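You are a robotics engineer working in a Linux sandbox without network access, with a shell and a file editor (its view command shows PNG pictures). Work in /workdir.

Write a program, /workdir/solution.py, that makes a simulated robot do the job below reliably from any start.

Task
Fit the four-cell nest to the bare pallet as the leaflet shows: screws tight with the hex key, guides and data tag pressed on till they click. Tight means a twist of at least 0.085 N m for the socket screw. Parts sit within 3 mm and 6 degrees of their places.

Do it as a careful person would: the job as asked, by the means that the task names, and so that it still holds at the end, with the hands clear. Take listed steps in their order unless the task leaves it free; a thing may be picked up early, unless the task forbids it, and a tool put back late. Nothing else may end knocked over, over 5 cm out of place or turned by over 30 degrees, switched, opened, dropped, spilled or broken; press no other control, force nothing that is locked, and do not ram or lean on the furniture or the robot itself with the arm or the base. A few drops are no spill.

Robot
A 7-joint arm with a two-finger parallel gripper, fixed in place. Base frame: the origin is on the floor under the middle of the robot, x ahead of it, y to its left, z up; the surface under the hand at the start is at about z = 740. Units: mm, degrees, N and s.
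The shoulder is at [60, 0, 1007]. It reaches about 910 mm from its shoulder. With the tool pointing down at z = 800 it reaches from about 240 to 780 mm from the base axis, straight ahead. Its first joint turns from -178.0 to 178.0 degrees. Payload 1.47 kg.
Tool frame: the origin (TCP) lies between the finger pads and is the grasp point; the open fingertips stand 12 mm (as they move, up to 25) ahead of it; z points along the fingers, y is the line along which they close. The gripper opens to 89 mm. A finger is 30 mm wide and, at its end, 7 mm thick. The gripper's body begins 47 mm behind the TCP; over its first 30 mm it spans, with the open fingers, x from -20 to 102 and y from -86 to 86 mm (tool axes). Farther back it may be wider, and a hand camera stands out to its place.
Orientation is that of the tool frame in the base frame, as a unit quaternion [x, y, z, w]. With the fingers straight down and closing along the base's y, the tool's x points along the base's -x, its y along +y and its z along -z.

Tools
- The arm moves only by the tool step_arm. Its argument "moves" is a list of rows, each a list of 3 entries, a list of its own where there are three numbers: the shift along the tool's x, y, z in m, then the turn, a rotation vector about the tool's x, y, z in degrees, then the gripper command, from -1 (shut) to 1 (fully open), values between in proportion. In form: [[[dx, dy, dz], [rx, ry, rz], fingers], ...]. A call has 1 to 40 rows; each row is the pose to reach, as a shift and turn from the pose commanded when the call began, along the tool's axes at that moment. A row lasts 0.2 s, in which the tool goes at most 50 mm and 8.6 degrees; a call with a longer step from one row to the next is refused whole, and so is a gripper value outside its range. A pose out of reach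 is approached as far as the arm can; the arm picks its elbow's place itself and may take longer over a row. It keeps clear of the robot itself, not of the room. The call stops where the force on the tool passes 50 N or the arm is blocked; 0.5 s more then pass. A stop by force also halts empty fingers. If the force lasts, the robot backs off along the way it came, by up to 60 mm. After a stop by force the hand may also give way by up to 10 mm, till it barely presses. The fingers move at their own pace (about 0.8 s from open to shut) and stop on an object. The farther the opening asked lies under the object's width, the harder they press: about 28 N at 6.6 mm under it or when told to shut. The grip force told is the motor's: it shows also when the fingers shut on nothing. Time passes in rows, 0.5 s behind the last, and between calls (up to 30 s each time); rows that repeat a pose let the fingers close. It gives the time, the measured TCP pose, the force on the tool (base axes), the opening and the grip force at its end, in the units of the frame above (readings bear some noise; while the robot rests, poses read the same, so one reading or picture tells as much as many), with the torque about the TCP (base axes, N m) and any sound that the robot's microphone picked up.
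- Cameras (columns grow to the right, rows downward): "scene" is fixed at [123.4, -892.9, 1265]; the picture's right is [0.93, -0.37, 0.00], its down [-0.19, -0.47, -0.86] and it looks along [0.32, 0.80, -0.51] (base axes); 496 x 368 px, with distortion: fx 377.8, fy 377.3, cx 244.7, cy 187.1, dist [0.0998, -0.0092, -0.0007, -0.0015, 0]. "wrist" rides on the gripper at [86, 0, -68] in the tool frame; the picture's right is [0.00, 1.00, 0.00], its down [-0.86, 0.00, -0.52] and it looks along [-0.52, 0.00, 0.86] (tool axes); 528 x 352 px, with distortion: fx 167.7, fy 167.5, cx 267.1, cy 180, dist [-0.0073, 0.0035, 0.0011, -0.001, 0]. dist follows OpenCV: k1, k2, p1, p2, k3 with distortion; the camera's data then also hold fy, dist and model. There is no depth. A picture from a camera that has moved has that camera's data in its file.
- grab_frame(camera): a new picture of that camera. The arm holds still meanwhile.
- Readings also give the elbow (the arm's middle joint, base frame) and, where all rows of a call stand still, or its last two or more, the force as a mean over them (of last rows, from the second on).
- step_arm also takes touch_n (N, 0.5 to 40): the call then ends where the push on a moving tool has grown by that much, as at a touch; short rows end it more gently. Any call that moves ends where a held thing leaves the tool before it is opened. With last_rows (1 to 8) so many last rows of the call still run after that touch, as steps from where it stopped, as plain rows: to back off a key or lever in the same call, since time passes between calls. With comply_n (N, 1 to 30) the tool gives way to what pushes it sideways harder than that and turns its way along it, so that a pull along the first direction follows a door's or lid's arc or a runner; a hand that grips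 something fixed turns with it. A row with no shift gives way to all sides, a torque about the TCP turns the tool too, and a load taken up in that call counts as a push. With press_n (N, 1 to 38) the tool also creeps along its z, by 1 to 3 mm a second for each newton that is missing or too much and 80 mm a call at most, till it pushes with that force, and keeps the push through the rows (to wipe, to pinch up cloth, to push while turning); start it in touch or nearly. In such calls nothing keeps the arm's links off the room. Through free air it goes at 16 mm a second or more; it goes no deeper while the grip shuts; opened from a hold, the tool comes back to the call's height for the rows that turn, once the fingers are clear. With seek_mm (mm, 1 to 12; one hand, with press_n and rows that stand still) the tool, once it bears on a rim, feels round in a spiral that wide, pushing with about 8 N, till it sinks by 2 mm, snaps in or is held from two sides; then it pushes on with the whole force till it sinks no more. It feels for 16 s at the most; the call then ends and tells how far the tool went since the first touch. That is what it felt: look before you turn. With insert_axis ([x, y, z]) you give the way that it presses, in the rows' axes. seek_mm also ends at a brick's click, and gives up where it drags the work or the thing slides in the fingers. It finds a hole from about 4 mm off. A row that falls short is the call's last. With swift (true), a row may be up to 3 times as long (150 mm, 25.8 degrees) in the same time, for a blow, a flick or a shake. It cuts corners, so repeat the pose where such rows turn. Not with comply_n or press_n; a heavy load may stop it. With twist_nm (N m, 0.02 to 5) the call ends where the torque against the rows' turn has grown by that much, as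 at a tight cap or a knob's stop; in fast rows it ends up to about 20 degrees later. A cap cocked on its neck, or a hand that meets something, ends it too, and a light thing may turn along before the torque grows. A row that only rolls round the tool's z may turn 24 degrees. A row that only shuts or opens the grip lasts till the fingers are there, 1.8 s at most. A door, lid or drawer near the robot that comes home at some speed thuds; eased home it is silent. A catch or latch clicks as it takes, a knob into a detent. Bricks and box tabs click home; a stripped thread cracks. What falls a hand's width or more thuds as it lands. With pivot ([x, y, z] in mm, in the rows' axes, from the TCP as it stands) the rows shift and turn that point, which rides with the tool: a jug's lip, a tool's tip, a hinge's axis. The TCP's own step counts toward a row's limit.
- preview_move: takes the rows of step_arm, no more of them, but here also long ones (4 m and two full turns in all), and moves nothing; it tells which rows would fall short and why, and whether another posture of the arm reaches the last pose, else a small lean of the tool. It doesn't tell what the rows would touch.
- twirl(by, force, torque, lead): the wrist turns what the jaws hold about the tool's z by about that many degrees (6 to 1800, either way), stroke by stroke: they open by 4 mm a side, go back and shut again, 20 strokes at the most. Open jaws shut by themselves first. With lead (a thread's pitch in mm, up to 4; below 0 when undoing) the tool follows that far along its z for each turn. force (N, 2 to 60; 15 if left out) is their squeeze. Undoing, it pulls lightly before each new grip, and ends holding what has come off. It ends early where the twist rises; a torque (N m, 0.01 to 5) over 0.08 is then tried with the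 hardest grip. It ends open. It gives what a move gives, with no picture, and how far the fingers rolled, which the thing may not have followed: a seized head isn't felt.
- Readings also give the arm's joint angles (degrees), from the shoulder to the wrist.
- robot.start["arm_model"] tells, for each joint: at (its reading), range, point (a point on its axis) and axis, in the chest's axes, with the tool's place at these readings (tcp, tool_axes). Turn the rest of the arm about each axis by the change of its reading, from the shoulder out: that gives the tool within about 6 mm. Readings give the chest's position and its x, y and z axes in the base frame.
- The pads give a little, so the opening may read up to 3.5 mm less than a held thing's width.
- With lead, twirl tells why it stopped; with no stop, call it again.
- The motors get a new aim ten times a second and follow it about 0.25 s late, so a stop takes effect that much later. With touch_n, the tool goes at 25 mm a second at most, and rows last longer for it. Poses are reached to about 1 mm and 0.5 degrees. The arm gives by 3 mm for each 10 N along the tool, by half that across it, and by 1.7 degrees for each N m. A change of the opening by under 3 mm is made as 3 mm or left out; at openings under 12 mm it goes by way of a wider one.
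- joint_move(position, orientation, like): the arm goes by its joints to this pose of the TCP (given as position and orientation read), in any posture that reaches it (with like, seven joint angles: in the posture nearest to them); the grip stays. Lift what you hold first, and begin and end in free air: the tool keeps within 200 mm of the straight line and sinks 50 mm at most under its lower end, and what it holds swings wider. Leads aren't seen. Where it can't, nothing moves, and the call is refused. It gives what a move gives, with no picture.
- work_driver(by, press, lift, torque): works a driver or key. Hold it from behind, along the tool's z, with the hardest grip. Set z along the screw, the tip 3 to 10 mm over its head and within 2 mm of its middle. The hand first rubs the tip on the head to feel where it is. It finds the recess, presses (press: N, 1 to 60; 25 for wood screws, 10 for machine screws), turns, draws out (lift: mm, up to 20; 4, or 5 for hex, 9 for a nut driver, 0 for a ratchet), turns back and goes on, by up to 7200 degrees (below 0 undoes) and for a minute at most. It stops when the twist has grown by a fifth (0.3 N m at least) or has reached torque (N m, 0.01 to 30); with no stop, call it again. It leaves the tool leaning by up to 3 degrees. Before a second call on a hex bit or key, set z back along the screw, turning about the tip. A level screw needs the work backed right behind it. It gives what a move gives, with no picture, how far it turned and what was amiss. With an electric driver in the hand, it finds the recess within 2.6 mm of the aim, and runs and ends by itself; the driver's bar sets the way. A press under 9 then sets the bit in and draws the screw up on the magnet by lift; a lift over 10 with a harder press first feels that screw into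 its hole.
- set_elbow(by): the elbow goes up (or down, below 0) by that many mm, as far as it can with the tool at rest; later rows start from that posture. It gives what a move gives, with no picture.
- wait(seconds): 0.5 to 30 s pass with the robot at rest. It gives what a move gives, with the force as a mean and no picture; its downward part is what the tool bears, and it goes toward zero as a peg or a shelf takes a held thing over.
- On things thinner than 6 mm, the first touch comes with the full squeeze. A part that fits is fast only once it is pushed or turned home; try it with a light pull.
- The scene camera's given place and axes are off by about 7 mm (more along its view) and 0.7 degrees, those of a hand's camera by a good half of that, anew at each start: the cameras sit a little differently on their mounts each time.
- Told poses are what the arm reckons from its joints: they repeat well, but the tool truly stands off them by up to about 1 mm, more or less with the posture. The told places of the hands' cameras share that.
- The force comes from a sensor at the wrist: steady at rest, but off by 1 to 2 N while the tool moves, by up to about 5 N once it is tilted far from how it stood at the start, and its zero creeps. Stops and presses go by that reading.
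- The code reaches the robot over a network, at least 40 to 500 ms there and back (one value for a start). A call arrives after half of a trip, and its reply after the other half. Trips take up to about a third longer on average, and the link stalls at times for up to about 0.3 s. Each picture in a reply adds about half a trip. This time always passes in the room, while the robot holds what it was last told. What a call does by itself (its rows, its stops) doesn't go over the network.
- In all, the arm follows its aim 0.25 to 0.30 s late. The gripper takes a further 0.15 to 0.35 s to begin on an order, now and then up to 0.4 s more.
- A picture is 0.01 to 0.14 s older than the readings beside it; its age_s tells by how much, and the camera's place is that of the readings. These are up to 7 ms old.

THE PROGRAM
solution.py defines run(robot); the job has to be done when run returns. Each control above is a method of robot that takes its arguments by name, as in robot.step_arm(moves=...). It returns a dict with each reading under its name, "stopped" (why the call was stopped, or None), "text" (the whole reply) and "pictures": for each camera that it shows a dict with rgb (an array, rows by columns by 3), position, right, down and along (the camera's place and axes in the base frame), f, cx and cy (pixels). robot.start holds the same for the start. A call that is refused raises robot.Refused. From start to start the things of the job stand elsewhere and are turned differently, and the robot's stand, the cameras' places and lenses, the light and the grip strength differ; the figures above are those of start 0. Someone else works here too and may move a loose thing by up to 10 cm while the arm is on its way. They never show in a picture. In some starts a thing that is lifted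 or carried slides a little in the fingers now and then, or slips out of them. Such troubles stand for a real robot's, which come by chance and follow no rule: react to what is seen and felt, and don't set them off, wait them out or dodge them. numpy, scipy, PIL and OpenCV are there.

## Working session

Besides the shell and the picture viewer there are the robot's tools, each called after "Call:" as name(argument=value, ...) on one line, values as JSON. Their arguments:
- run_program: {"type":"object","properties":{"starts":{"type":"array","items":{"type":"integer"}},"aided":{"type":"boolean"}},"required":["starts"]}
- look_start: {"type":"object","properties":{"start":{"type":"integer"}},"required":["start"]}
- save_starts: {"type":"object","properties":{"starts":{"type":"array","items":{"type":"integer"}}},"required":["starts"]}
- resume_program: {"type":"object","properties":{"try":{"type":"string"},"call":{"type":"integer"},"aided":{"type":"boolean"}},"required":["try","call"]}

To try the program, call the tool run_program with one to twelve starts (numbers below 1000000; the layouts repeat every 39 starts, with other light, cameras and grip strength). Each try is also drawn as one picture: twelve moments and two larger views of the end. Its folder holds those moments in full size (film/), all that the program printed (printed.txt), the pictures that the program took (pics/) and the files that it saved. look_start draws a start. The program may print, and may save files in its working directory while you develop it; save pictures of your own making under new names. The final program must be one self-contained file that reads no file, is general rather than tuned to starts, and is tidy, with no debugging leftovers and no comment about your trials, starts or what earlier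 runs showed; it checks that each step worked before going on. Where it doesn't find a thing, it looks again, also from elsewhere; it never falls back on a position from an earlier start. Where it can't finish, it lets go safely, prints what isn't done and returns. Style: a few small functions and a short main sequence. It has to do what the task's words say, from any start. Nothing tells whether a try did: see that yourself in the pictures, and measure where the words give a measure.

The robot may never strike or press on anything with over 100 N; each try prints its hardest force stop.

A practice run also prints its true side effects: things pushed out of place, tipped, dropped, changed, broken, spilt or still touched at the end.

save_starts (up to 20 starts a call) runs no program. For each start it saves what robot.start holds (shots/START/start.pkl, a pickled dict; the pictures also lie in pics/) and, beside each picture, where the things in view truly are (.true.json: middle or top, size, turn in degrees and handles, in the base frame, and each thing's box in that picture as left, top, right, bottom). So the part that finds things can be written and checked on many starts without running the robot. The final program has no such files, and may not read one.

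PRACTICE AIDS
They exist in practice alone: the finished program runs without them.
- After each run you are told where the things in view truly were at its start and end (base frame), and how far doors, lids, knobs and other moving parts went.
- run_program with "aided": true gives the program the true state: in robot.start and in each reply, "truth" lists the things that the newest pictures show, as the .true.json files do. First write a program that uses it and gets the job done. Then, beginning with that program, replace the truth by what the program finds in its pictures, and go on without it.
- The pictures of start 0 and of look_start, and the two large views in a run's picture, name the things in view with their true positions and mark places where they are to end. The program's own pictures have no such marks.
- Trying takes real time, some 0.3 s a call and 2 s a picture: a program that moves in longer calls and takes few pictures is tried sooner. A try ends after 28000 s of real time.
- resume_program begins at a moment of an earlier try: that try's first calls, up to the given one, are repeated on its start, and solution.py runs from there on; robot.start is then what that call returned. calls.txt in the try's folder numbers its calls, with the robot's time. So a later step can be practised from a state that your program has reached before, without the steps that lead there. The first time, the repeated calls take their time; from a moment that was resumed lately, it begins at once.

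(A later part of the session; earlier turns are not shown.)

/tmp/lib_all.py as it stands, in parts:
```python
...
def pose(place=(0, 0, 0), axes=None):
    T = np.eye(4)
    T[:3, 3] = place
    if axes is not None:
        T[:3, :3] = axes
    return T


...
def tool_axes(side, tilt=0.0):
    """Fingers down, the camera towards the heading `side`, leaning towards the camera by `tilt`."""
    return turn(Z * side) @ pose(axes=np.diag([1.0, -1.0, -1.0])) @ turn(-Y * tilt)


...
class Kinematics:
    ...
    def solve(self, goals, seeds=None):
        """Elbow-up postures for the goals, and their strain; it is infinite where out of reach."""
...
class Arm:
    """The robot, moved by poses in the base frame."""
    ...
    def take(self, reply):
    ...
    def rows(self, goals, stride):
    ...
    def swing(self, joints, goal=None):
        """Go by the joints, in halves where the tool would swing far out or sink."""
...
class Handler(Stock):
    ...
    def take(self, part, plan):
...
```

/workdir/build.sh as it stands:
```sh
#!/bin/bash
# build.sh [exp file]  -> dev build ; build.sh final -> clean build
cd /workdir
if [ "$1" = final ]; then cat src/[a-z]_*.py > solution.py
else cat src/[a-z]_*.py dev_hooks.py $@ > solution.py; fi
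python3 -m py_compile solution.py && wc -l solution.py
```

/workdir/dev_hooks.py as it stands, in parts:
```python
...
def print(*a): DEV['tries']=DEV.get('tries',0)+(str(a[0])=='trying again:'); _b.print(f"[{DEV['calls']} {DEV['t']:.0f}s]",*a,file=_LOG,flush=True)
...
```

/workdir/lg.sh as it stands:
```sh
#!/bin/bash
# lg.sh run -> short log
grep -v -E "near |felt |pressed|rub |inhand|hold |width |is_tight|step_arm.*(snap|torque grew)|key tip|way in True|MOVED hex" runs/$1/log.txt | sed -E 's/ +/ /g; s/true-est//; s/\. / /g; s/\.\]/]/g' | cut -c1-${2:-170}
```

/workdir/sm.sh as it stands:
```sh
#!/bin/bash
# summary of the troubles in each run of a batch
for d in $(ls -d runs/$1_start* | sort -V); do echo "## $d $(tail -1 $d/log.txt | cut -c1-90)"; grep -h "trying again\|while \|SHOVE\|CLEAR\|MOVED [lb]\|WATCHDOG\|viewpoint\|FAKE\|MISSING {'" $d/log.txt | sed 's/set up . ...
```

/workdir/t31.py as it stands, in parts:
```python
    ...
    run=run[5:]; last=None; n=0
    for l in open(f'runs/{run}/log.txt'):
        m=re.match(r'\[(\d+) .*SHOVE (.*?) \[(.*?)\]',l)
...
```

Call:
run_program(starts=[51,60,70,72,40,43,45,46,47,48,50,68], aided=true)

```text
start 51: the program ran to its end; ended at 1434 s after 747 calls; force stops 0; side effects: none; picture: runs/039_start51/film.png
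truly, at the start (base frame, mm): nest rail middle [263.0, 660.0, 751.0], turned -142.0 degrees; stop post middle [552.0, 462.0, 756.0], turned 82.0 degrees; stop post middle [572.0, -9.0, 756.0], turned -136.0 degrees; nest rail middle [72.0, 662.0, 751.0], turned 10.0 degrees; stop post middle [705.0, 272.0, 756.0], turned 129.0 degrees; stop post middle [576.0, 63.0, 760.0], turned 25.0 degrees; coding peg middle [768.0, 157.0, 759.0], turned 90.0 degrees; side guide middle [216.0, 294.0, 749.0], turned 51.0 degrees; socket screw middle [514.0, 188.0, 744.0], turned -33.0 degrees; socket screw middle [387.0, 122.0, 744.0], turned -111.0 degrees; side guide middle [308.0, 209.0, 749.0], turned 98.0 degrees; socket screw middle [482.0, 31.0, 744.0], turned 166.0 degrees; socket screw middle [427.0, 60.0, 744.0], turned -73.0 degrees; data tag middle [79.0, 485.0, 748.0], turned 35.0 degrees; bare pallet middle [380.0, 387.0, 761.0], turned -45.0 degrees
truly, at the end (base frame, mm): nest rail middle [348.0, 355.0, 781.0], turned 135.0 degrees; stop post middle [361.0, 470.0, 796.0], turned 61.0 degrees; stop post middle [462.0, 369.0, 796.0], turned -64.0 degrees; nest rail middle [412.0, 419.0, 781.0], turned -45.0 degrees; stop post middle [398.0, 305.0, 796.0], turned -103.0 degrees; stop post middle [298.0, 406.0, 796.0], turned -38.0 degrees; coding peg middle [479.0, 232.0, 777.0], turned 76.0 degrees; side guide middle [441.0, 448.0, 790.0], turned 135.0 degrees; side guide middle [319.0, 326.0, 790.0], turned 135.0 degrees; data tag middle [252.0, 514.0, 778.0], turned 20.0 degrees; hex key middle [677.0, 133.0, 796.0], turned 45.0 degrees; bare pallet middle [380.0, 387.0, 761.0], turned -45.0 degrees; leaflet middle [661.0, 567.0, 873.0], turned -44.0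 degrees

start 60: the program ran to its end; ended at 1596 s after 851 calls; force stops 0; side effects: none; picture: runs/039_start60/film.png
truly, at the start (base frame, mm): nest rail middle [105.0, 666.0, 751.0], turned -117.0 degrees; stop post middle [424.0, 150.0, 748.0], turned 134.0 degrees; stop post middle [489.0, 228.0, 763.0], turned -168.0 degrees; nest rail middle [10.0, 789.0, 751.0], turned -118.0 degrees; stop post middle [647.0, 330.0, 756.0], turned -131.0 degrees; stop post middle [659.0, 135.0, 756.0], turned -37.0 degrees; coding peg middle [614.0, 95.0, 759.0], turned 18.0 degrees; side guide middle [178.0, 356.0, 760.0], turned -37.0 degrees; socket screw middle [343.0, 192.0, 744.0], turned -72.0 degrees; socket screw middle [575.0, 207.0, 748.0], turned 49.0 degrees; side guide middle [211.0, 227.0, 749.0], turned -52.0 degrees; socket screw middle [243.0, 293.0, 744.0], turned -155.0 degrees; socket screw middle [294.0, 179.0, 744.0], turned -164.0 degrees; data tag middle [-3.0, 501.0, 748.0], turned 15.0 degrees; bare pallet middle [309.0, 457.0, 761.0], turned -45.0 degrees; hex key middle [606.0, 203.0, 796.0], turned 45.0 degrees
truly, at the end (base frame, mm): nest rail middle [341.0, 490.0, 781.0], turned 135.0 degrees; stop post middle [227.0, 476.0, 796.0], turned -144.0 degrees; stop post middle [391.0, 439.0, 796.0], turned -126.0 degrees; nest rail middle [277.0, 426.0, 781.0], turned 135.0 degrees; stop post middle [327.0, 375.0, 796.0], turned -154.0 degrees; stop post middle [290.0, 540.0, 796.0], turned 68.0 degrees; coding peg middle [408.0, 302.0, 777.0], turned 23.0 degrees; side guide middle [370.0, 519.0, 790.0], turned -45.0 degrees; side guide middle [248.0, 396.0, 790.0], turned 135.0 degrees; socket screw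 middle [417.0, 413.0, 781.0], turned 33.0 degrees; data tag middle [182.0, 585.0, 778.0], turned -27.0 degrees; hex key middle [605.0, 202.0, 796.0], turned 45.0 degrees; bare pallet middle [309.0, 458.0, 761.0], turned -45.0 degrees; prismatic cell middle [841.0, -18.0, 793.0], turned -45.0 degrees; bridge busbar middle [758.0, -112.0, 750.0], turned -49.0 degrees

start 70: the program ran to its end; ended at 1274 s after 666 calls; force stops 0; side effects: none; picture: runs/039_start70/film.png
truly, at the start (base frame, mm): nest rail middle [171.0, 566.0, 751.0], turned 50.0 degrees; stop post middle [613.0, 103.0, 760.0], turned 165.0 degrees; stop post middle [509.0, -21.0, 756.0], turned -109.0 degrees; nest rail middle [79.0, 689.0, 751.0], turned -173.0 degrees; stop post middle [753.0, 95.0, 756.0], turned -129.0 degrees; stop post middle [704.0, 117.0, 760.0], turned 131.0 degrees; coding peg middle [500.0, 55.0, 759.0], turned -151.0 degrees; side guide middle [231.0, 285.0, 749.0], turned 16.0 degrees; socket screw middle [546.0, 190.0, 746.0], turned 142.0 degrees; socket screw middle [442.0, 86.0, 744.0], turned -69.0 degrees; side guide middle [364.0, 153.0, 749.0], turned -42.0 degrees; socket screw middle [455.0, 27.0, 744.0], turned -34.0 degrees; socket screw middle [401.0, 62.0, 744.0], turned -121.0 degrees; data tag middle [149.0, 376.0, 748.0], turned 106.0 degrees; hex key middle [677.0, 132.0, 796.0], turned 45.0 degrees
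truly, at the end (base frame, mm): nest rail middle [412.0, 418.0, 781.0], turned -45.0 degrees; stop post middle [462.0, 368.0, 796.0], turned -109.0 degrees; nest rail middle [348.0, 355.0, 781.0], turned 135.0 degrees; stop post middle [399.0, 305.0, 796.0], turned 117.0 degrees; coding peg middle [479.0, 231.0, 777.0], turned -138.0 degrees; side guide middle [319.0, 326.0, 790.0], turned -45.0 degrees; socket screw middle [424.0, 279.0, 781.0], turned 79.0 degrees; side guide middle [441.0, 448.0, 790.0], turned -45.0 degrees; socket screw middle [488.0, 342.0, 781.0], turned 0.0 degrees; hex key middle [677.0, 132.0, 796.0], turned 45.0 degrees; prismatic cell middle [912.0, -89.0, 793.0], turned -45.0 degrees; bridge busbar middle [829.0, -182.0, 750.0], turned -49.0 degrees; prismatic cell middle [953.0, -130.0, 793.0], turned -45.0 degrees; bridge busbar middle [889.0, -243.0, 750.0], turned -46.0 degrees; bare pallet middle [380.0, 387.0, 761.0], turned -45.0 degrees

start 72: the program ran to its end; ended at 1472 s after 808 calls; force stops 0; side effects: none; picture: runs/039_start72/film.png
truly, at the start (base frame, mm): nest rail middle [107.0, 586.0, 751.0], turned 53.0 degrees; stop post middle [436.0, 29.0, 756.0], turned -15.0 degrees; stop post middle [500.0, 49.0, 756.0], turned -173.0 degrees; nest rail middle [114.0, 742.0, 751.0], turned -127.0 degrees; stop post middle [379.0, 171.0, 756.0], turned 152.0 degrees; stop post middle [407.0, 149.0, 756.0], turned -127.0 degrees; coding peg middle [592.0, 144.0, 754.0], turned 140.0 degrees; side guide middle [378.0, 89.0, 749.0], turned -64.0 degrees; socket screw middle [332.0, 182.0, 744.0], turned -67.0 degrees; socket screw middle [257.0, 204.0, 744.0], turned -69.0 degrees; side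 guide middle [294.0, 243.0, 749.0], turned -33.0 degrees; socket screw middle [676.0, 388.0, 744.0], turned -133.0 degrees; socket screw middle [684.0, 295.0, 744.0], turned 17.0 degrees; data tag middle [168.0, 339.0, 748.0], turned -159.0 degrees; bare pallet middle [344.0, 422.0, 761.0], turned -45.0 degrees; leaflet middle [492.0, 667.0, 873.0], turned -38.0 degrees
truly, at the end (base frame, mm): nest rail middle [376.0, 454.0, 781.0], turned -45.0 degrees; stop post middle [362.0, 341.0, 796.0], turned 10.0 degrees; stop post middle [426.0, 404.0, 796.0], turned -159.0 degrees; nest rail middle [313.0, 391.0, 781.0], turned 135.0 degrees; stop post middle [263.0, 441.0, 796.0], turned -179.0 degrees; stop post middle [326.0, 505.0, 796.0], turned -129.0 degrees; coding peg middle [444.0, 267.0, 777.0], turned -162.0 degrees; side guide middle [406.0, 483.0, 790.0], turned -45.0 degrees; socket screw middle [389.0, 314.0, 781.0], turned 92.0 degrees; side guide middle [283.0, 361.0, 790.0], turned 135.0 degrees; socket screw middle [453.0, 378.0, 781.0], turned 127.0 degrees; data tag middle [217.0, 550.0, 778.0], turned -134.0 degrees; hex key middle [642.0, 168.0, 796.0], turned 45.0 degrees; prismatic cell middle [877.0, -54.0, 793.0], turned -45.0 degrees; bridge busbar middle [793.0, -147.0, 750.0], turned -49.0 degrees; prismatic cell middle [918.0, -95.0, 793.0], turned -45.0 degrees

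start 40: the program ran to its end; ended at 1669 s after 835 calls; force stops 0; side effects: none; picture: runs/039_start40/film.png
truly, at the start (base frame, mm): nest rail middle [642.0, 224.0, 751.0], turned -1.0 degrees; stop post middle [671.0, -503.0, 756.0], turned -169.0 degrees; stop post middle [486.0, -459.0, 760.0], turned -46.0 degrees; nest rail middle [584.0, 364.0, 751.0], turned -145.0 degrees; stop post middle [353.0, -328.0, 756.0], turned 156.0 degrees; stop post middle [418.0, -393.0, 756.0], turned 53.0 degrees; coding peg middle [654.0, -338.0, 759.0], turned -78.0 degrees; side guide middle [343.0, -401.0, 749.0], turned 137.0 degrees; socket screw middle [733.0, -418.0, 744.0], turned -86.0 degrees; socket screw middle [317.0, -219.0, 744.0], turned 144.0 degrees; side guide middle [358.0, -262.0, 749.0], turned 77.0 degrees; socket screw middle [429.0, -489.0, 744.0], turned -93.0 degrees; socket screw middle [587.0, -477.0, 746.0], turned -39.0 degrees; data tag middle [343.0, -154.0, 748.0], turned -37.0 degrees; bare pallet middle [542.0, -45.0, 761.0], turned -90.0 degrees
truly, at the end (base frame, mm): nest rail middle [587.0, -44.0, 781.0], turned -90.0 degrees; stop post middle [497.0, 26.0, 796.0], turned -67.0 degrees; stop post middle [498.0, -116.0, 796.0], turned 27.0 degrees; nest rail middle [497.0, -45.0, 781.0], turned 90.0 degrees; stop post middle [588.0, 27.0, 796.0], turned 162.0 degrees; stop post middle [588.0, -116.0, 796.0], turned 117.0 degrees; coding peg middle [502.0, -225.0, 777.0], turned -44.0 degrees; side guide middle [629.0, -45.0, 790.0], turned -90.0 degrees; side guide middle [456.0, -45.0, 790.0], turned -90.0 degrees; socket screw middle [587.0, -153.0, 781.0], turned 52.0 degrees; data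 tag middle [542.0, 135.0, 778.0], turned -40.0 degrees; hex key middle [573.0, -435.0, 796.0], turned 0.0 degrees; bare pallet middle [542.0, -45.0, 761.0], turned -90.0 degrees; leaflet middle [800.0, -168.0, 873.0], turned -93.0 degrees; prismatic cell middle [582.0, -758.0, 793.0], turned -90.0 degrees; bridge busbar middle [457.0, -765.0, 750.0], turned -94.0 degrees

start 43: the program ran to its end; ended at 1449 s after 703 calls; force stops 0; side effects: none; picture: runs/039_start43/film.png
truly, at the start (base frame, mm): nest rail middle [106.0, 660.0, 751.0], turned 46.0 degrees; stop post middle [396.0, 172.0, 756.0], turned 43.0 degrees; stop post middle [389.0, 212.0, 756.0], turned -145.0 degrees; nest rail middle [37.0, 747.0, 751.0], turned 27.0 degrees; stop post middle [432.0, 114.0, 756.0], turned -80.0 degrees; stop post middle [470.0, 87.0, 756.0], turned 43.0 degrees; coding peg middle [711.0, 198.0, 759.0], turned 126.0 degrees; side guide middle [142.0, 460.0, 749.0], turned 0.0 degrees; socket screw middle [455.0, 140.0, 744.0], turned -138.0 degrees; socket screw middle [459.0, 240.0, 746.0], turned 59.0 degrees; side guide middle [299.0, 273.0, 749.0], turned 71.0 degrees; socket screw middle [551.0, 192.0, 748.0], turned 43.0 degrees; socket screw middle [754.0, 379.0, 744.0], turned -67.0 degrees; data tag middle [52.0, 501.0, 748.0], turned 146.0 degrees; bare pallet middle [344.0, 493.0, 761.0], turned -45.0 degrees
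truly, at the end (base frame, mm): nest rail middle [376.0, 525.0, 781.0], turned -45.0 degrees; stop post middle [262.0, 512.0, 796.0], turned 44.0 degrees; stop post middle [326.0, 575.0, 796.0], turned -61.0 degrees; nest rail middle [312.0, 461.0, 781.0], turned -45.0 degrees; stop post middle [362.0, 411.0, 796.0], turned -11.0 degrees; stop post middle [427.0, 475.0, 796.0], turned 42.0 degrees; coding peg middle [443.0, 338.0, 777.0], turned 146.0 degrees; side guide middle [406.0, 554.0, 790.0], turned 135.0 degrees; socket screw middle [389.0, 385.0, 781.0], turned 79.0 degrees; side guide middle [283.0, 432.0, 790.0], turned 135.0 degrees; data tag middle [217.0, 620.0, 778.0], turned 163.0 degrees; hex key middle [640.0, 237.0, 796.0], turned 45.0 degrees; bare pallet middle [344.0, 493.0, 761.0], turned -45.0 degrees

start 45: the program ran to its end; ended at 1695 s after 908 calls; force stops 0; side effects: none; picture: runs/039_start45/film.png
truly, at the start (base frame, mm): nest rail middle [142.0, 550.0, 751.0], turned 43.0 degrees; stop post middle [447.0, 68.0, 756.0], turned 150.0 degrees; stop post middle [490.0, 53.0, 756.0], turned -170.0 degrees; nest rail middle [148.0, 712.0, 751.0], turned -113.0 degrees; stop post middle [546.0, 458.0, 756.0], turned -28.0 degrees; stop post middle [717.0, 53.0, 756.0], turned -167.0 degrees; coding peg middle [506.0, -30.0, 759.0], turned 175.0 degrees; side guide middle [202.0, 318.0, 749.0], turned -45.0 degrees; socket screw middle [384.0, 105.0, 744.0], turned -132.0 degrees; socket screw middle [544.0, 208.0, 744.0], turned -98.0 degrees; side guide middle [347.0, 176.0, 749.0], turned 122.0 degrees; socket screw middle [468.0, -2.0, 744.0], turned -144.0 degrees; socket screw middle [601.0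, 17.0, 748.0], turned 132.0 degrees; data tag middle [105.0, 398.0, 748.0], turned -28.0 degrees; bare pallet middle [380.0, 387.0, 761.0], turned -45.0 degrees
truly, at the end (base frame, mm): nest rail middle [412.0, 419.0, 781.0], turned -45.0 degrees; stop post middle [462.0, 368.0, 796.0], turned 154.0 degrees; stop post middle [361.0, 469.0, 796.0], turned -164.0 degrees; nest rail middle [348.0, 355.0, 781.0], turned 135.0 degrees; stop post middle [298.0, 405.0, 796.0], turned -43.0 degrees; stop post middle [398.0, 305.0, 796.0], turned -78.0 degrees; coding peg middle [479.0, 232.0, 777.0], turned -120.0 degrees; side guide middle [319.0, 326.0, 790.0], turned 135.0 degrees; side guide middle [441.0, 448.0, 790.0], turned 135.0 degrees; socket screw middle [488.0, 342.0, 781.0], turned -100.0 degrees; data tag middle [252.0, 514.0, 778.0], turned -61.0 degrees; hex key middle [678.0, 133.0, 796.0], turned -135.0 degrees; bare pallet middle [380.0, 387.0, 761.0], turned -45.0 degrees; prismatic cell middle [912.0, -89.0, 793.0], turned -45.0 degrees; bridge busbar middle [829.0, -182.0, 750.0], turned -49.0 degrees

start 46: the program ran to its end; ended at 1430 s after 676 calls; force stops 0; side effects: none; picture: runs/039_start46/film.png
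truly, at the start (base frame, mm): nest rail middle [213.0, 598.0, 751.0], turned 47.0 degrees; stop post middle [499.0, 2.0, 756.0], turned 180.0 degrees; stop post middle [495.0, 485.0, 756.0], turned -65.0 degrees; nest rail middle [87.0, 605.0, 751.0], turned -153.0 degrees; stop post middle [741.0, 247.0, 756.0], turned 116.0 degrees; stop post middle [380.0, 146.0, 756.0], turned -143.0 degrees; coding peg middle [518.0, -36.0, 759.0], turned -54.0 degrees; side guide middle [301.0, 234.0, 749.0], turned 133.0 degrees; socket screw middle [492.0, 58.0, 744.0], turned 171.0 degrees; side guide middle [406.0, 81.0, 749.0], turned 149.0 degrees; socket screw middle [349.0, 188.0, 744.0], turned -43.0 degrees; socket screw middle [654.0, -10.0, 744.0], turned -124.0 degrees; data tag middle [218.0, 319.0, 748.0], turned 78.0 degrees; hex key middle [677.0, 132.0, 796.0], turned 45.0 degrees
truly, at the end (base frame, mm): nest rail middle [348.0, 355.0, 781.0], turned -45.0 degrees; stop post middle [462.0, 368.0, 796.0], turned -110.0 degrees; stop post middle [362.0, 469.0, 796.0], turned -37.0 degrees; nest rail middle [412.0, 419.0, 781.0], turned 135.0 degrees; stop post middle [298.0, 406.0, 796.0], turned 117.0 degrees; stop post middle [398.0, 304.0, 796.0], turned -112.0 degrees; coding peg middle [479.0, 231.0, 777.0], turned 9.0 degrees; side guide middle [319.0, 326.0, 790.0], turned -45.0 degrees; socket screw middle [488.0, 342.0, 781.0], turned 46.0 degrees; side guide middle [441.0, 448.0, 790.0], turned 135.0 degrees; data tag middle [253.0, 514.0, 778.0], turned 49.0 degrees; hex key middle [677.0, 133.0, 796.0], turned 45.0 degrees; bare pallet middle [380.0, 387.0, 761.0], turned -45.0 degrees; prismatic cell middle [912.0, -89.0, 793.0], turned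 -45.0 degrees; bridge busbar middle [829.0, -182.0, 750.0], turned -49.0 degrees

start 47: the program ran to its end; ended at 1094 s after 511 calls; force stops 0; side effects: none; picture: runs/039_start47/film.png
truly, at the start (base frame, mm): nest rail middle [203.0, 573.0, 751.0], turned 47.0 degrees; stop post middle [793.0, 354.0, 756.0], turned 45.0 degrees; stop post middle [475.0, 128.0, 756.0], turned 88.0 degrees; nest rail middle [122.0, 663.0, 751.0], turned -150.0 degrees; stop post middle [720.0, 52.0, 760.0], turned 35.0 degrees; stop post middle [380.0, 201.0, 756.0], turned -8.0 degrees; coding peg middle [448.0, 158.0, 759.0], turned -42.0 degrees; side guide middle [332.0, 250.0, 749.0], turned 158.0 degrees; socket screw middle [520.0, 94.0, 744.0], turned -178.0 degrees; socket screw middle [771.0, 62.0, 744.0], turned -89.0 degrees; side guide middle [571.0, 24.0, 749.0], turned -140.0 degrees; socket screw middle [614.0, 438.0, 744.0], turned 16.0 degrees; socket screw middle [695.0, 89.0, 748.0], turned -54.0 degrees; data tag middle [256.0, 317.0, 748.0], turned 100.0 degrees; bare pallet middle [450.0, 387.0, 761.0], turned -45.0 degrees; leaflet middle [651.0, 586.0, 873.0], turned -43.0 degrees
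truly, at the end (base frame, mm): nest rail middle [419.0, 355.0, 781.0], turned -45.0 degrees; stop post middle [793.0, 354.0, 756.0], turned 45.0 degrees; stop post middle [475.0, 128.0, 756.0], turned 88.0 degrees; stop post middle [720.0, 52.0, 760.0], turned 35.0 degrees; stop post middle [380.0, 201.0, 756.0], turned -8.0 degrees; coding peg middle [448.0, 158.0, 759.0], turned -42.0 degrees; side guide middle [332.0, 250.0, 749.0], turned 158.0 degrees; side guide middle [571.0, 24.0, 749.0], turned -140.0 degrees; data tag middle [256.0, 317.0, 748.0], turned 100.0 degrees; hex key middle [933.0, -5.0, 749.0], turned 22.0 degrees; prismatic cell middle [983.0, -89.0, 793.0], turned -45.0 degrees; bridge busbar middle [899.0, -182.0, 750.0], turned -49.0 degrees; prismatic cell middle [1024.0, -130.0, 793.0], turned -45.0 degrees; bridge busbar middle [960.0, -243.0, 750.0], turned -46.0 degrees

start 48: the program ran to its end; ended at 1679 s after 952 calls; force stops 0; side effects: none; picture: runs/039_start48/film.png
truly, at the start (base frame, mm): nest rail middle [101.0, 523.0, 751.0], turned -138.0 degrees; stop post middle [639.0, 337.0, 756.0], turned -91.0 degrees; stop post middle [661.0, -10.0, 748.0], turned 44.0 degrees; nest rail middle [136.0, 728.0, 751.0], turned 9.0 degrees; stop post middle [420.0, 90.0, 756.0], turned 127.0 degrees; stop post middle [743.0, 150.0, 756.0], turned 114.0 degrees; coding peg middle [777.0, 176.0, 759.0], turned -67.0 degrees; side guide middle [291.0, 231.0, 760.0], turned -66.0 degrees; socket screw middle [665.0, 276.0, 744.0], turned -29.0 degrees; socket screw middle [492.0, 37.0, 744.0], turned -42.0 degrees; side guide middle [353.0, 144.0, 749.0], turned 38.0 degrees; socket screw middle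 [442.0, 58.0, 744.0], turned 178.0 degrees; socket screw middle [594.0, 92.0, 748.0], turned 144.0 degrees; data tag middle [163.0, 359.0, 748.0], turned -64.0 degrees; hex key middle [677.0, 132.0, 796.0], turned 45.0 degrees
truly, at the end (base frame, mm): nest rail middle [412.0, 419.0, 781.0], turned 135.0 degrees; stop post middle [462.0, 369.0, 796.0], turned -89.0 degrees; stop post middle [298.0, 406.0, 796.0], turned 146.0 degrees; nest rail middle [348.0, 356.0, 781.0], turned -45.0 degrees; stop post middle [362.0, 469.0, 796.0], turned 128.0 degrees; stop post middle [399.0, 305.0, 796.0], turned -168.0 degrees; coding peg middle [479.0, 232.0, 777.0], turned -99.0 degrees; side guide middle [441.0, 448.0, 790.0], turned -45.0 degrees; side guide middle [319.0, 326.0, 790.0], turned 135.0 degrees; data tag middle [253.0, 514.0, 778.0], turned -100.0 degrees; hex key middle [677.0, 133.0, 796.0], turned 45.0 degrees; bare pallet middle [380.0, 387.0, 761.0], turned -45.0 degrees; leaflet middle [649.0, 556.0, 873.0], turned -48.0 degrees; prismatic cell middle [912.0, -89.0, 793.0], turned -45.0 degrees

start 50: the program ran to its end; ended at 1535 s after 722 calls; force stops 0; side effects: none; picture: runs/039_start50/film.png
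truly, at the start (base frame, mm): nest rail middle [461.0, 283.0, 751.0], turned -12.0 degrees; stop post middle [277.0, -417.0, 756.0], turned -47.0 degrees; stop post middle [451.0, -453.0, 756.0], turned 162.0 degrees; nest rail middle [515.0, 407.0, 751.0], turned 154.0 degrees; stop post middle [645.0, -366.0, 756.0], turned 135.0 degrees; stop post middle [661.0, -320.0, 756.0], turned 87.0 degrees; coding peg middle [350.0, -322.0, 750.0], turned 100.0 degrees; side guide middle [312.0, 111.0, 749.0], turned -84.0 degrees; socket screw middle [460.0, -354.0, 748.0], turned 10.0 degrees; socket screw middle [427.0, -248.0, 746.0], turned -177.0 degrees; side guide middle [274.0, -290.0, 749.0], turned -101.0 degrees; socket screw middle [330.0, -284.0, 744.0], turned 121.0 degrees; socket screw middle [624.0, -272.0, 744.0], turned -156.0 degrees; data tag middle [301.0, -186.0, 748.0], turned -53.0 degrees; hex key middle [522.0, -385.0, 796.0], turned 0.0 degrees
truly, at the end (base frame, mm): nest rail middle [447.0, 5.0, 781.0], turned -90.0 degrees; stop post middle [537.0, 76.0, 796.0], turned 88.0 degrees; stop post middle [538.0, -66.0, 796.0], turned -128.0 degrees; nest rail middle [537.0, 5.0, 781.0], turned 90.0 degrees; stop post middle [447.0, 75.0, 796.0], turned 121.0 degrees; stop post middle [447.0, -66.0, 796.0], turned 161.0 degrees; coding peg middle [452.0, -175.0, 777.0], turned 132.0 degrees; side guide middle [406.0, 5.0, 790.0], turned -90.0 degrees; side guide middle [579.0, 5.0, 790.0], turned -90.0 degrees; socket screw middle [447.0, -103.0, 781.0], turned -134.0 degrees; data tag middle [492.0, 185.0, 778.0], turned -65.0 degrees; hex key middle [522.0, -385.0, 796.0], turned 0.0 degrees; bare pallet middle [492.0, 5.0, 761.0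], turned -90.0 degrees; leaflet middle [817.0, -3.0, 873.0], turned -92.0 degrees; prismatic cell middle [532.0, -708.0, 793.0], turned -90.0 degrees

start 68: the program ran to its end; ended at 1647 s after 821 calls; force stops 0; side effects: none; picture: runs/039_start68/film.png
truly, at the start (base frame, mm): nest rail middle [549.0, 182.0, 751.0], turned 3.0 degrees; stop post middle [679.0, -376.0, 756.0], turned 23.0 degrees; stop post middle [619.0, -357.0, 756.0], turned 41.0 degrees; nest rail middle [438.0, 295.0, 751.0], turned 150.0 degrees; stop post middle [436.0, -556.0, 748.0], turned -151.0 degrees; stop post middle [431.0, -345.0, 756.0], turned -10.0 degrees; coding peg middle [705.0, -462.0, 759.0], turned 86.0 degrees; side guide middle [305.0, -369.0, 749.0], turned 61.0 degrees; socket screw middle [261.0, -280.0, 744.0], turned -133.0 degrees; side guide middle [339.0, -471.0, 749.0], turned 34.0 degrees; socket screw middle [289.0, -130.0, 744.0], turned 177.0 degrees; socket screw middle [319.0, -291.0, 744.0], turned 102.0 degrees; data tag middle [327.0, -244.0, 748.0], turned 158.0 degrees; bare pallet middle [492.0, -95.0, 761.0], turned -90.0 degrees
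truly, at the end (base frame, mm): nest rail middle [447.0, -95.0, 781.0], turned -90.0 degrees; stop post middle [537.0, -24.0, 796.0], turned 18.0 degrees; stop post middle [448.0, -166.0, 796.0], turned 156.0 degrees; nest rail middle [537.0, -95.0, 781.0], turned 90.0 degrees; stop post middle [447.0, -24.0, 796.0], turned 104.0 degrees; stop post middle [537.0, -166.0, 796.0], turned 30.0 degrees; coding peg middle [452.0, -275.0, 777.0], turned 49.0 degrees; side guide middle [579.0, -95.0, 790.0], turned 90.0 degrees; side guide middle [406.0, -95.0, 790.0], turned -90.0 degrees; data tag middle [492.0, 85.0, 778.0], turned 148.0 degrees; hex key middle [523.0, -485.0, 796.0], turned 0.0 degrees; bare pallet middle [492.0, -95.0, 761.0], turned -90.0 degrees; prismatic cell middle [532.0, -808.0, 793.0], turned -90.0 degrees
```

```bash
cd /workdir; cp -r src src_039; ./sm.sh 039 14 2>&1 | cut -c1-200
```

```text
## runs/039_start40 [832 1667s] the nest is fitted
  [63 98s] the rail seems to have moved
  [141 215s] SHOVE screw [373. 192. -26.] [-15.   0.   0.] False 0 -25
  [153 261s] SHOVE screw [373. 192. -26.] [-13.   5.   0.] False 50 26
  [167 314s] SHOVE screw [371. 194. -26.] [-15.  15.   0.] False 50 26
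  [182 364s] SHOVE screw [366. 197. -26.] [-15.   0.   0.] False 0 -25
  [196 410s] SHOVE screw [364. 197. -26.] [ 6. 14.  0.] False 0 25
  [212 464s] SHOVE screw [364. 197. -26.] [-21.   0.   0.] False 0 -25
  [226 511s] SHOVE screw [364. 197. -26.] [ 6. 14.  0.] False 0 25
  [288 643s] CLEAR hex key [390.  30.  26.]
## runs/039_start43 [691 1446s] the nest is fitted
  [160 288s] the screw is not properly between the fingers
  [212 386s] SHOVE screw [359. -66. -22.] [ -2. -75.   0.] True 0 0
  [597 1276s] the coding peg seems to have moved
## runs/039_start45 [900 1694s] the nest is fitted
  [137 226s] the screw seems to have moved
  [186 315s] SHOVE screw [242. -10. -26.] [   0. -147.    0.] False 0 0
  [198 350s] SHOVE screw [236. -77. -26.] [ -5. -99.   0.] True 0 0
  [261 471s] it slipped out of the fingers
  [344 597s] the hex key does not go in
  [510 994s] the key has shifted in the fingers
  [612 1210s] the side guide seems to have moved
  [864 1644s] another viewpoint is needed: the arm stopped: stopped in row 2: the arm was blocked (arm near the 
## runs/039_start46 [674 1427s] the nest is fitted
## runs/039_start47 [511 1094s] WATCHDOG
  [350 718s] the key has shifted in the fingers
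  [441 948s] it slipped out of the fingers
  [451 966s] SHOVE hex key [609.  59. -13.] [13. -5.  0.] False 0 -40
  [462 998s] there is no way to take the hex key
      x13
  [511 1094s] WATCHDOG
## runs/039_start48 [951 1677s] the nest is fitted
  [175 278s] SHOVE screw [360. -57. -22.] [ 21. -85.   0.] True 50 -41
  [279 523s] the key has shifted in the fingers
  [431 887s] it slipped out of the fingers
  [519 1019s] the hex key does not go in
      x3
  [751 1365s] it slipped out of the fingers
      x2
## runs/039_start50 [721 1532s] the nest is fitted
  [191 354s] SHOVE screw [358. -32. -22.] [ 17. -97.   0.] True 50 -41
  [203 402s] SHOVE screw [361. -96.  -9.] [ 15. -36.   0.] False 0 0
  [483 1084s] the side guide seems to have moved
## runs/039_start51 [744 1432s] the nest is fitted
  [161 254s] SHOVE screw [235. -46. -26.] [   0. -123.    0.] False 0 0
  [228 400s] the key has shifted in the fingers
  [564 1103s] it slipped out of the fingers
  [620 1209s] the stop post seems to have moved
## runs/039_start60 [848 1594s] the nest is fitted
  [159 254s] the screw seems to have moved
  [187 300s] SHOVE screw [365.  11. -22.] [  3. -39.   0.] True 50 -56
  [204 345s] SHOVE screw [368. -19. -22.] [  -1. -135.    0.] True 0 -40
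  [259 465s] the key has shifted in the fingers
      x6
## runs/039_start68 [819 1644s] the nest is fitted
  [148 256s] SHOVE screw [360. -70. -22.] [14. 49.  0.] True 0 25
  [204 381s] the key does not stand in its place
  [287 562s] the key has shifted in the fingers
      x3
  [597 1257s] it slipped out of the fingers
      x2
## runs/039_start70 [663 1272s] the nest is fitted
  [162 263s] SHOVE screw [257. -21. -23.] [   0. -135.    0.] False 0 0
  [174 298s] SHOVE screw [258. -65. -22.] [  0. -87.   0.] False 0 0
  [388 820s] there is no room for the hand
      x2
## runs/039_start72 [807 1470s] the nest is fitted
  [197 313s] the screw is not properly between the fingers
  [279 477s] the key has shifted in the fingers
      x2
  [715 1308s] SHOVE coding peg [371. -22. -16.] [14.  6.  0.] False 0 0
```

```bash
cd /workdir; ./lg.sh 039_start47 220 | tail -50
```

```text
[78 130s] DONE rail  [-0.01 0.73 -0.14] tilt 0 0.0 yaw -45.0 -45.0 
[78 130s] === advance screw [108 45 16]
[83 140s] take screw [ 256 -158 -26] m0.88 cost 2.4 w 10 25 tilts -63 22 to [108 45 23] view 25
[104 174s] DONE screw  [-0.01 0.47 -0.14] tilt 0 0.0 yaw -147.0 -45.0 
[104 174s] === advance screw [-108 45 16]
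[108 183s] take screw [ 79 152 -26] m0.91 cost 3.5 w 10 17 tilts 4 4 to [150 85 4] view 30
[126 221s] take screw [151 86 4] m0.87 cost 3.7 w 10 17 tilts -48 38 to [-108 45 27] view 33
[144 251s] DONE screw  [-0.3 0.72 -0.14] tilt 0 0.0 yaw 149.0 -45.0 
[144 251s] === advance screw [108 -45 16]
[150 262s] take screw [383 -37 -22] m0.88 cost 1.4 w 10 25 tilts 12 12 to [-165 -70 4] view 38
[168 297s] take screw [-165 -70 4] m0.89 cost 2.3 w 10 25 tilts -63 22 to [108 -45 23] view 41
[188 325s] DONE screw  [-0.37 1.11 -0.14] tilt 0 0.0 yaw -64.0 -45.0 
[188 325s] === advance screw [-108 -45 16]
[193 336s] take screw [456 -2 -26] m0.88 cost 2.6 w 10 17 tilts -5 -4 to [150 -85 4] view 46
[214 377s] take screw [150 -85 4] m0.87 cost 2.3 w 10 25 tilts -63 22 to [-108 -45 23] view 49
[233 404s] DONE screw  [-0.65 0.35 -0.14] tilt 0 0.0 yaw 178.0 -45.0 
[233 404s] === tighten screw [108 45 16]
[238 413s] take hex key [390 30 26] m0.79 cost 1.1 w 18 33 tilts 0 0 to [390 30 26] view 54
[285 537s] DONE screw  [-0.01 0.47 -5.14] tilt 0 0.0 yaw 15.0 -45.0 
[285 537s] === tighten screw [-108 45 16]
[328 656s] DONE screw  [-0.3 0.72 -5.14] tilt 0 0.0 yaw -61.0 -45.0 
[328 656s] === tighten screw [108 -45 16]
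[350 718s] trying again: the key has shifted in the fingers
[351 720s] PUT BACK
[365 748s] take hex key [390 29 26] m0.79 cost 0.9 w 18 33 tilts 2 0 to [390 30 26] view 78
[398 826s] DONE screw  [-0.37 1.11 -5.14] tilt 0 0.0 yaw 89.0 -45.0 
[398 826s] === tighten screw [-108 -45 16]
[440 946s] DONE screw  [-0.65 0.35 -5.14] tilt 0 0.0 yaw -21.0 -45.0 
[440 946s] === advance hex key [390 30 26]
[440 946s] PUT BACK
[441 948s] joint_move {} [738.6, 148.0, 912.5] F [-0.1, -1.0, 0.5] w 0.0 ['heard: thud', 'stopped: the held thing left the tool']
[441 948s] trying again: it slipped out of the fingers
[441 948s] LOOK FOR {'hex key': 1} view 91
[442 950s] joint_move {} [662.0, 221.6, 937.4] F [-0.2, -0.2, 0.9] w 0.0 ['heard: thud']
[447 956s] still missing {}
[451 966s] SHOVE hex key [609 59 -13] [13 -5 0] False 0 -40
[462 998s] trying again: there is no way to take the hex key
[466 1006s] trying again: there is no way to take the hex key
[470 1013s] trying again: there is no way to take the hex key
[474 1021s] trying again: there is no way to take the hex key
[478 1029s] trying again: there is no way to take the hex key
[482 1036s] trying again: there is no way to take the hex key
[486 1043s] trying again: there is no way to take the hex key
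[490 1051s] trying again: there is no way to take the hex key
[494 1058s] trying again: there is no way to take the hex key
[498 1066s] trying again: there is no way to take the hex key
[502 1073s] trying again: there is no way to take the hex key
[506 1081s] trying again: there is no way to take the hex key
[510 1088s] trying again: there is no way to take the hex key
[511 1094s] WATCHDOG
```

```bash
cd /workdir; for d in runs/03[4-9]_start*; do grep -H -A12 "left the tool" $d/log.txt | grep -E "left the tool|take |SHOVE" | sed -E 's/ +/ /g; s/runs\///; s/\/log.txt//; s/F \[.*w 0.0//; s/.stopped[^]]*//; s/ m0.*//' | cut -c1-120; done; grep -n "joint_move" runs/039_start47/calls.txt | sed -n 100,130p | cut -c1-200
```

```text
034_start12:[114 217s] step_arm {} [404.3, 121.7, 815.2]  []
034_start12-[124 237s] take screw [ 185. -166. -26.]
034_start13:[300 555s] step_arm {} [524.8, -384.3, 900.5]  []
034_start13:[300 555s] while recovering: the arm
034_start13-[312 570s] take hex key [389. 31. 26.]
034_start21:[581 1196s] step_arm {} [484.4, 228.9, 836.8]  []
034_start21-[588 1211s] take stop post [476. 19. -13.]
034_start21:[622 1271s] step_arm {} [487.1, 228.4, 835.4]  []
034_start21-[634 1287s] take stop post [290. -35. -6.]
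034_start21:[645 1306s] step_arm {} [483.6, 228.3, 831.7]  []
034_start21-[650 1318s] take stop post [330. 149. -14.]
034_start21:[686 1375s] step_arm {} [488.0, 227.9, 834.2]  []
034_start21-[690 1380s] take stop post [290. -35. -6.]
034_start21:[700 1397s] step_arm {} [487.9, 227.4, 835.6]  []
034_start21-[710 1415s] take stop post [290. -35. -6.]
034_start21:[717 1427s] step_arm {} [490.3, 227.1, 833.3]  []
034_start21-[727 1443s] take stop post [290. -35. 4.]
034_start21:[737 1474s] step_arm {} [475.9, 239.7, 830.8]  []
034_start21-[747 1490s] take stop post [290. -35. -6.]
034_start21:[759 1509s] step_arm {} [486.3, 223.6, 835.0]  []
034_start21-[769 1527s] take stop post [290. -35. 4.]
034_start21:[779 1557s] step_arm {} [488.6, 210.7, 833.8]  []
034_start21-[789 1572s] take stop post [290. -36. 4.]
034_start21:[798 1602s] step_arm {} [492.5, 210.4, 833.4]  []
034_start21-[809 1618s] take stop post [290. -36. 4.]
034_start21:[819 1648s] step_arm {} [492.2, 210.6, 828.1]  []
034_start21:[819 1648s] while recovering: the arm
034_start21-[823 1655s] take stop post [ 299. -137. -22.]
034_start21-[841 1691s] take stop post [-290. -41. -22.]
034_start21:[874 1741s] step_arm {} [484.6, 229.0, 835.3]  []
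034_start21-[885 1756s] take stop post [290. -35. 4.]
034_start21:[893 1786s] step_arm {} [501.5, 216.7, 835.0]  []
036_start21:[57 107s] step_arm {'press_n': 30} [490.0, 229.8, 817.4]  []
036_start21:[57 107s] pull 30] [0.2 0. 0.1] 0.0 0.0 [([489.0, 228.0, 768.0], -169.0, 1)]
036_start21:[65 119s] step_arm {'press_n': 38} [489.7, 227.9, 819.2]  []
036_start21:[65 119s] pull 38] [ 0.1 -0.5 -0.2] -0.02 0.0 [([489.0, 228.0, 769.0], -169.0, 1)]
036_start21:[73 132s] step_arm {'press_n': 38} [489.2, 227.9, 822.0]  []
036_start21:[73 132s] pull 38] [ 0.3 -0.2 0.3] 0.01 0.0 [([489.0, 228.0, 769.0], -169.0, 2)]
037_start26:[162 341s] step_arm {} [397.2, -208.2, 810.0]  []
037_start26-[172 363s] take screw [ 255. -110. -24.]
037_start26-[191 399s] take screw [151. 85. 4.]
037_start28:[144 254s] step_arm {} [406.7, -319.8, 813.4]  []
037_start28-[154 271s] take screw [ 444. -191. -26.]
037_start30:[218 402s] joint_move {} [399.3, -367.3, 904.2]  []
037_start30-[228 418s] take hex key [250. -81. -57.]
038_start23:[137 226s] joint_move {} [471.6, 113.1, 810.8]  []
038_start23-[149 246s] take screw [ 192. -164. -26.]
038_start23:[570 1098s] joint_move {} [149.8, 494.4, 861.1] F [-0.4, -1.8, 1.9] w 29.1 []
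038_start23-[580 1113s] take side guide [-284. -98. -21.]
038_start30:[165 300s] step_arm {} [371.0, 100.1, 843.2]  []
038_start30-[175 318s] take screw [-137. -78. 4.]
038_start30-[192 350s] take screw [-290. -40. -26.]
038_start30:[232 425s] joint_move {} [366.0, -334.9, 895.2]  ['heard: thud', ]
038_start30-[242 442s] take hex key [265. -80. -22.]
038_start35:[92 176s] joint_move {} [382.4, -125.6, 829.9]  []
038_start35-[103 198s] take screw [ 57. 172. -26.]
038_start35:[640 1314s] joint_move {} [648.5, -147.8, 888.4]  []
038_start35-[650 1330s] take stop post [371. 252. -14.]
039_start45:[261 471s] joint_move {} [622.4, 220.4, 912.2]  []
039_start45-[271 488s] take hex key [294. 27. 3.]
039_start47:[441 948s] joint_move {} [738.6, 148.0, 912.5]  ['heard: thud', ]
039_start47-[451 966s] SHOVE hex key [609. 59. -13.] [13. -5. 0.] False 0 -40
039_start47-[462 998s] trying again: there is no way to take the hex key
039_start47-[466 1006s] trying again: there is no way to take the hex key
039_start47-[470 1013s] trying again: there is no way to take the hex key
039_start48:[431 887s] joint_move {} [678.1, 136.3, 909.7]  []
039_start48-[442 907s] take hex key [494. -29. -22.]
039_start48:[751 1365s] step_arm {} [639.6, 336.1, 822.8]  []
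039_start48-[761 1386s] take stop post [219. 149. -14.]
039_start48:[768 1398s] step_arm {} [640.9, 337.1, 822.6]  []
039_start48-[778 1418s] take stop post [219. 148. -14.]
039_start51:[564 1103s] joint_move {} [623.7, 313.6, 852.9]  []
039_start51-[574 1117s] take stop post [278. 192. -22.]
039_start51-[591 1152s] take stop post [-167. 74. 8.]
039_start68:[597 1257s] joint_move {} [543.8, -173.6, 862.3]  []
039_start68-[608 1276s] take stop post [251. -61. -14.]
039_start68:[726 1499s] step_arm {} [561.4, 92.5, 839.4]  []
039_start68-[736 1514s] take stop post [-165. 67. 8.]
366:366 750.4 s joint_move
367:367 752.2 s joint_move
376:376 770.9 s joint_move
381:381 785.5 s joint_move
386:386 800.4 s joint_move
391:391 815.3 s joint_move
399:399 832.0 s joint_move
404:404 846.6 s joint_move
409:409 861.3 s joint_move
414:414 875.9 s joint_move
419:419 890.8 s joint_move
424:424 905.7 s joint_move
429:429 920.5 s joint_move
434:434 935.4 s joint_move
441:441 948.3 s joint_move
442:442 950.5 s joint_move
444:444 954.0 s joint_move
446:446 956.5 s joint_move
448:448 963.4 s joint_move
450:450 965.6 s joint_move
452:452 982.9 s joint_move
459:459 995.6 s joint_move
461:461 998.0 s joint_move
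463:463 1003.1 s joint_move
465:465 1005.5 s joint_move
467:467 1010.9 s joint_move
469:469 1013.3 s joint_move
471:471 1018.6 s joint_move
473:473 1021.0 s joint_move
475:475 1026.3 s joint_move
477:477 1028.8 s joint_move
```

View /workdir/runs/039_start47/film.png

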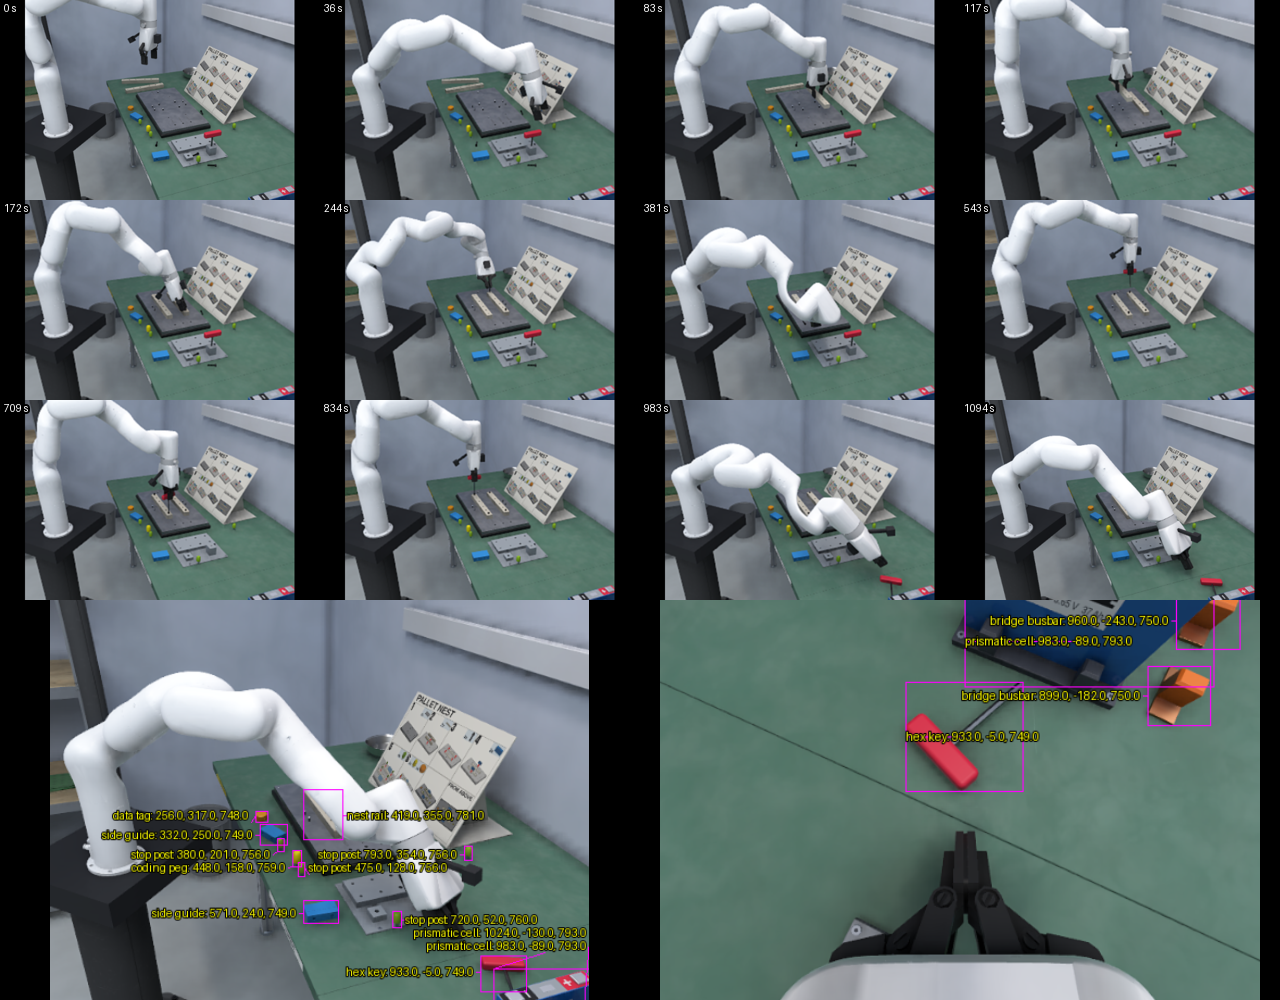

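```bash
cd /workdir; cat > exp_speed.py <<'E'
def run(robot):
    arm=Arm(robot); t=[0]
    def T(): 
        r=robot.wait(seconds=0.5); return r['time_s']
    a=T(); b=T(); c=T(); print('wait',b-a,c-b)
    base=pose((450,0,980))@tool_axes(180)
    (q,),_=arm.model.solve(base); arm.swing(q,base)
    for L in (10,20,40,60,90,130,200,400):
        g=pose((0,L,0))@base
        (q1,),_=arm.model.solve(g,q)
        out=[]
        for qq,gg in ((q1,g),(q,base)):
            t0=T(); r=robot.joint_move(position=gg[:3,3].tolist(),like=qq.tolist(),orientation=Rotation.from_matrix(gg[:3,:3]).as_quat().tolist()); out.append(round(r['time_s']-t0,2))
        print(L,np.abs(q1-q).max().round(1),out)
    arm.take(r); arm.aim=base
    t0=T(); r=robot.step_arm(moves=arm.rows([pose((0,200,0))@base],25)); print('step 9 rows',r['time_s']-t0, r['joint angles'], q)
E
./build.sh exp_speed.py
```

```text
2292 solution.py
```

Call:
run_program(starts=[0], aided=true)

```text
start 0: the program ran to its end; ended at 152 s after 38 calls; force stops 0; side effects: none; picture: runs/040_start0/film.png
truly, at the start (base frame, mm): nest rail middle [519.0, 174.0, 751.0], turned 4.0 degrees; stop post middle [311.0, -234.0, 756.0], turned 119.0 degrees; stop post middle [311.0, -291.0, 756.0], turned -89.0 degrees; nest rail middle [511.0, 317.0, 751.0], turned -4.0 degrees; stop post middle [657.0, -139.0, 756.0], turned 44.0 degrees; stop post middle [457.0, -456.0, 760.0], turned -85.0 degrees; coding peg middle [340.0, -381.0, 759.0], turned -109.0 degrees; side guide middle [317.0, 158.0, 749.0], turned -61.0 degrees; socket screw middle [729.0, -316.0, 744.0], turned 1.0 degrees; socket screw middle [492.0, -517.0, 748.0], turned -168.0 degrees; side guide middle [310.0, -96.0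, 749.0], turned 179.0 degrees; socket screw middle [314.0, -510.0, 744.0], turned -126.0 degrees; socket screw middle [312.0, -329.0, 744.0], turned 171.0 degrees; data tag middle [321.0, 8.0, 748.0], turned 53.0 degrees; bare pallet middle [492.0, -95.0, 761.0], turned -90.0 degrees; leaflet middle [797.0, -40.0, 873.0], turned -93.0 degrees
truly, at the end (base frame, mm): nest rail middle [519.0, 174.0, 751.0], turned 4.0 degrees; stop post middle [311.0, -234.0, 756.0], turned 119.0 degrees; stop post middle [311.0, -291.0, 756.0], turned -89.0 degrees; nest rail middle [511.0, 317.0, 751.0], turned -4.0 degrees; stop post middle [657.0, -139.0, 756.0], turned 44.0 degrees; stop post middle [457.0, -456.0, 760.0], turned -85.0 degrees; coding peg middle [340.0, -381.0, 759.0], turned -109.0 degrees; side guide middle [317.0, 158.0, 749.0], turned -61.0 degrees; socket screw middle [729.0, -316.0, 744.0], turned 1.0 degrees; socket screw middle [492.0, -517.0, 748.0], turned -168.0 degrees; side guide middle [310.0, -96.0, 749.0], turned 179.0 degrees; socket screw middle [314.0, -510.0, 744.0], turned -126.0 degrees; socket screw middle [312.0, -329.0, 744.0], turned 171.0 degrees; data tag middle [321.0, 8.0, 748.0], turned 53.0 degrees; bare pallet middle [492.0, -95.0, 761.0], turned -90.0 degrees; leaflet middle [797.0, -40.0, 873.0], turned -93.0 degrees
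```

```bash
cd /workdir; cat runs/040_start0/log.txt
```

```text
[0 0s] wait 1.2999999999999998 1.2000000000000002
[0 0s] 10 358.6 [7.8, 8.0]
[0 0s] 20 357.1 [7.9, 7.9]
[0 0s] 40 354.2 [7.8, 7.8]
[0 0s] 60 351.4 [7.7, 7.7]
[0 0s] 90 347.2 [7.6, 7.6]
[0 0s] 130 341.8 [7.5, 7.5]
[0 0s] 200 333.0 [7.4, 7.4]
[0 0s] 400 313.7 [7.0, 7.0]
[0 0s] step 9 rows 2.5999999999999943 [-63.5, -41.2, 73.3, 119.0, 40.1, 78.4, 175.3] [ -0.05 -15.72  -0.   131.07   0.01  64.65 179.98]
```

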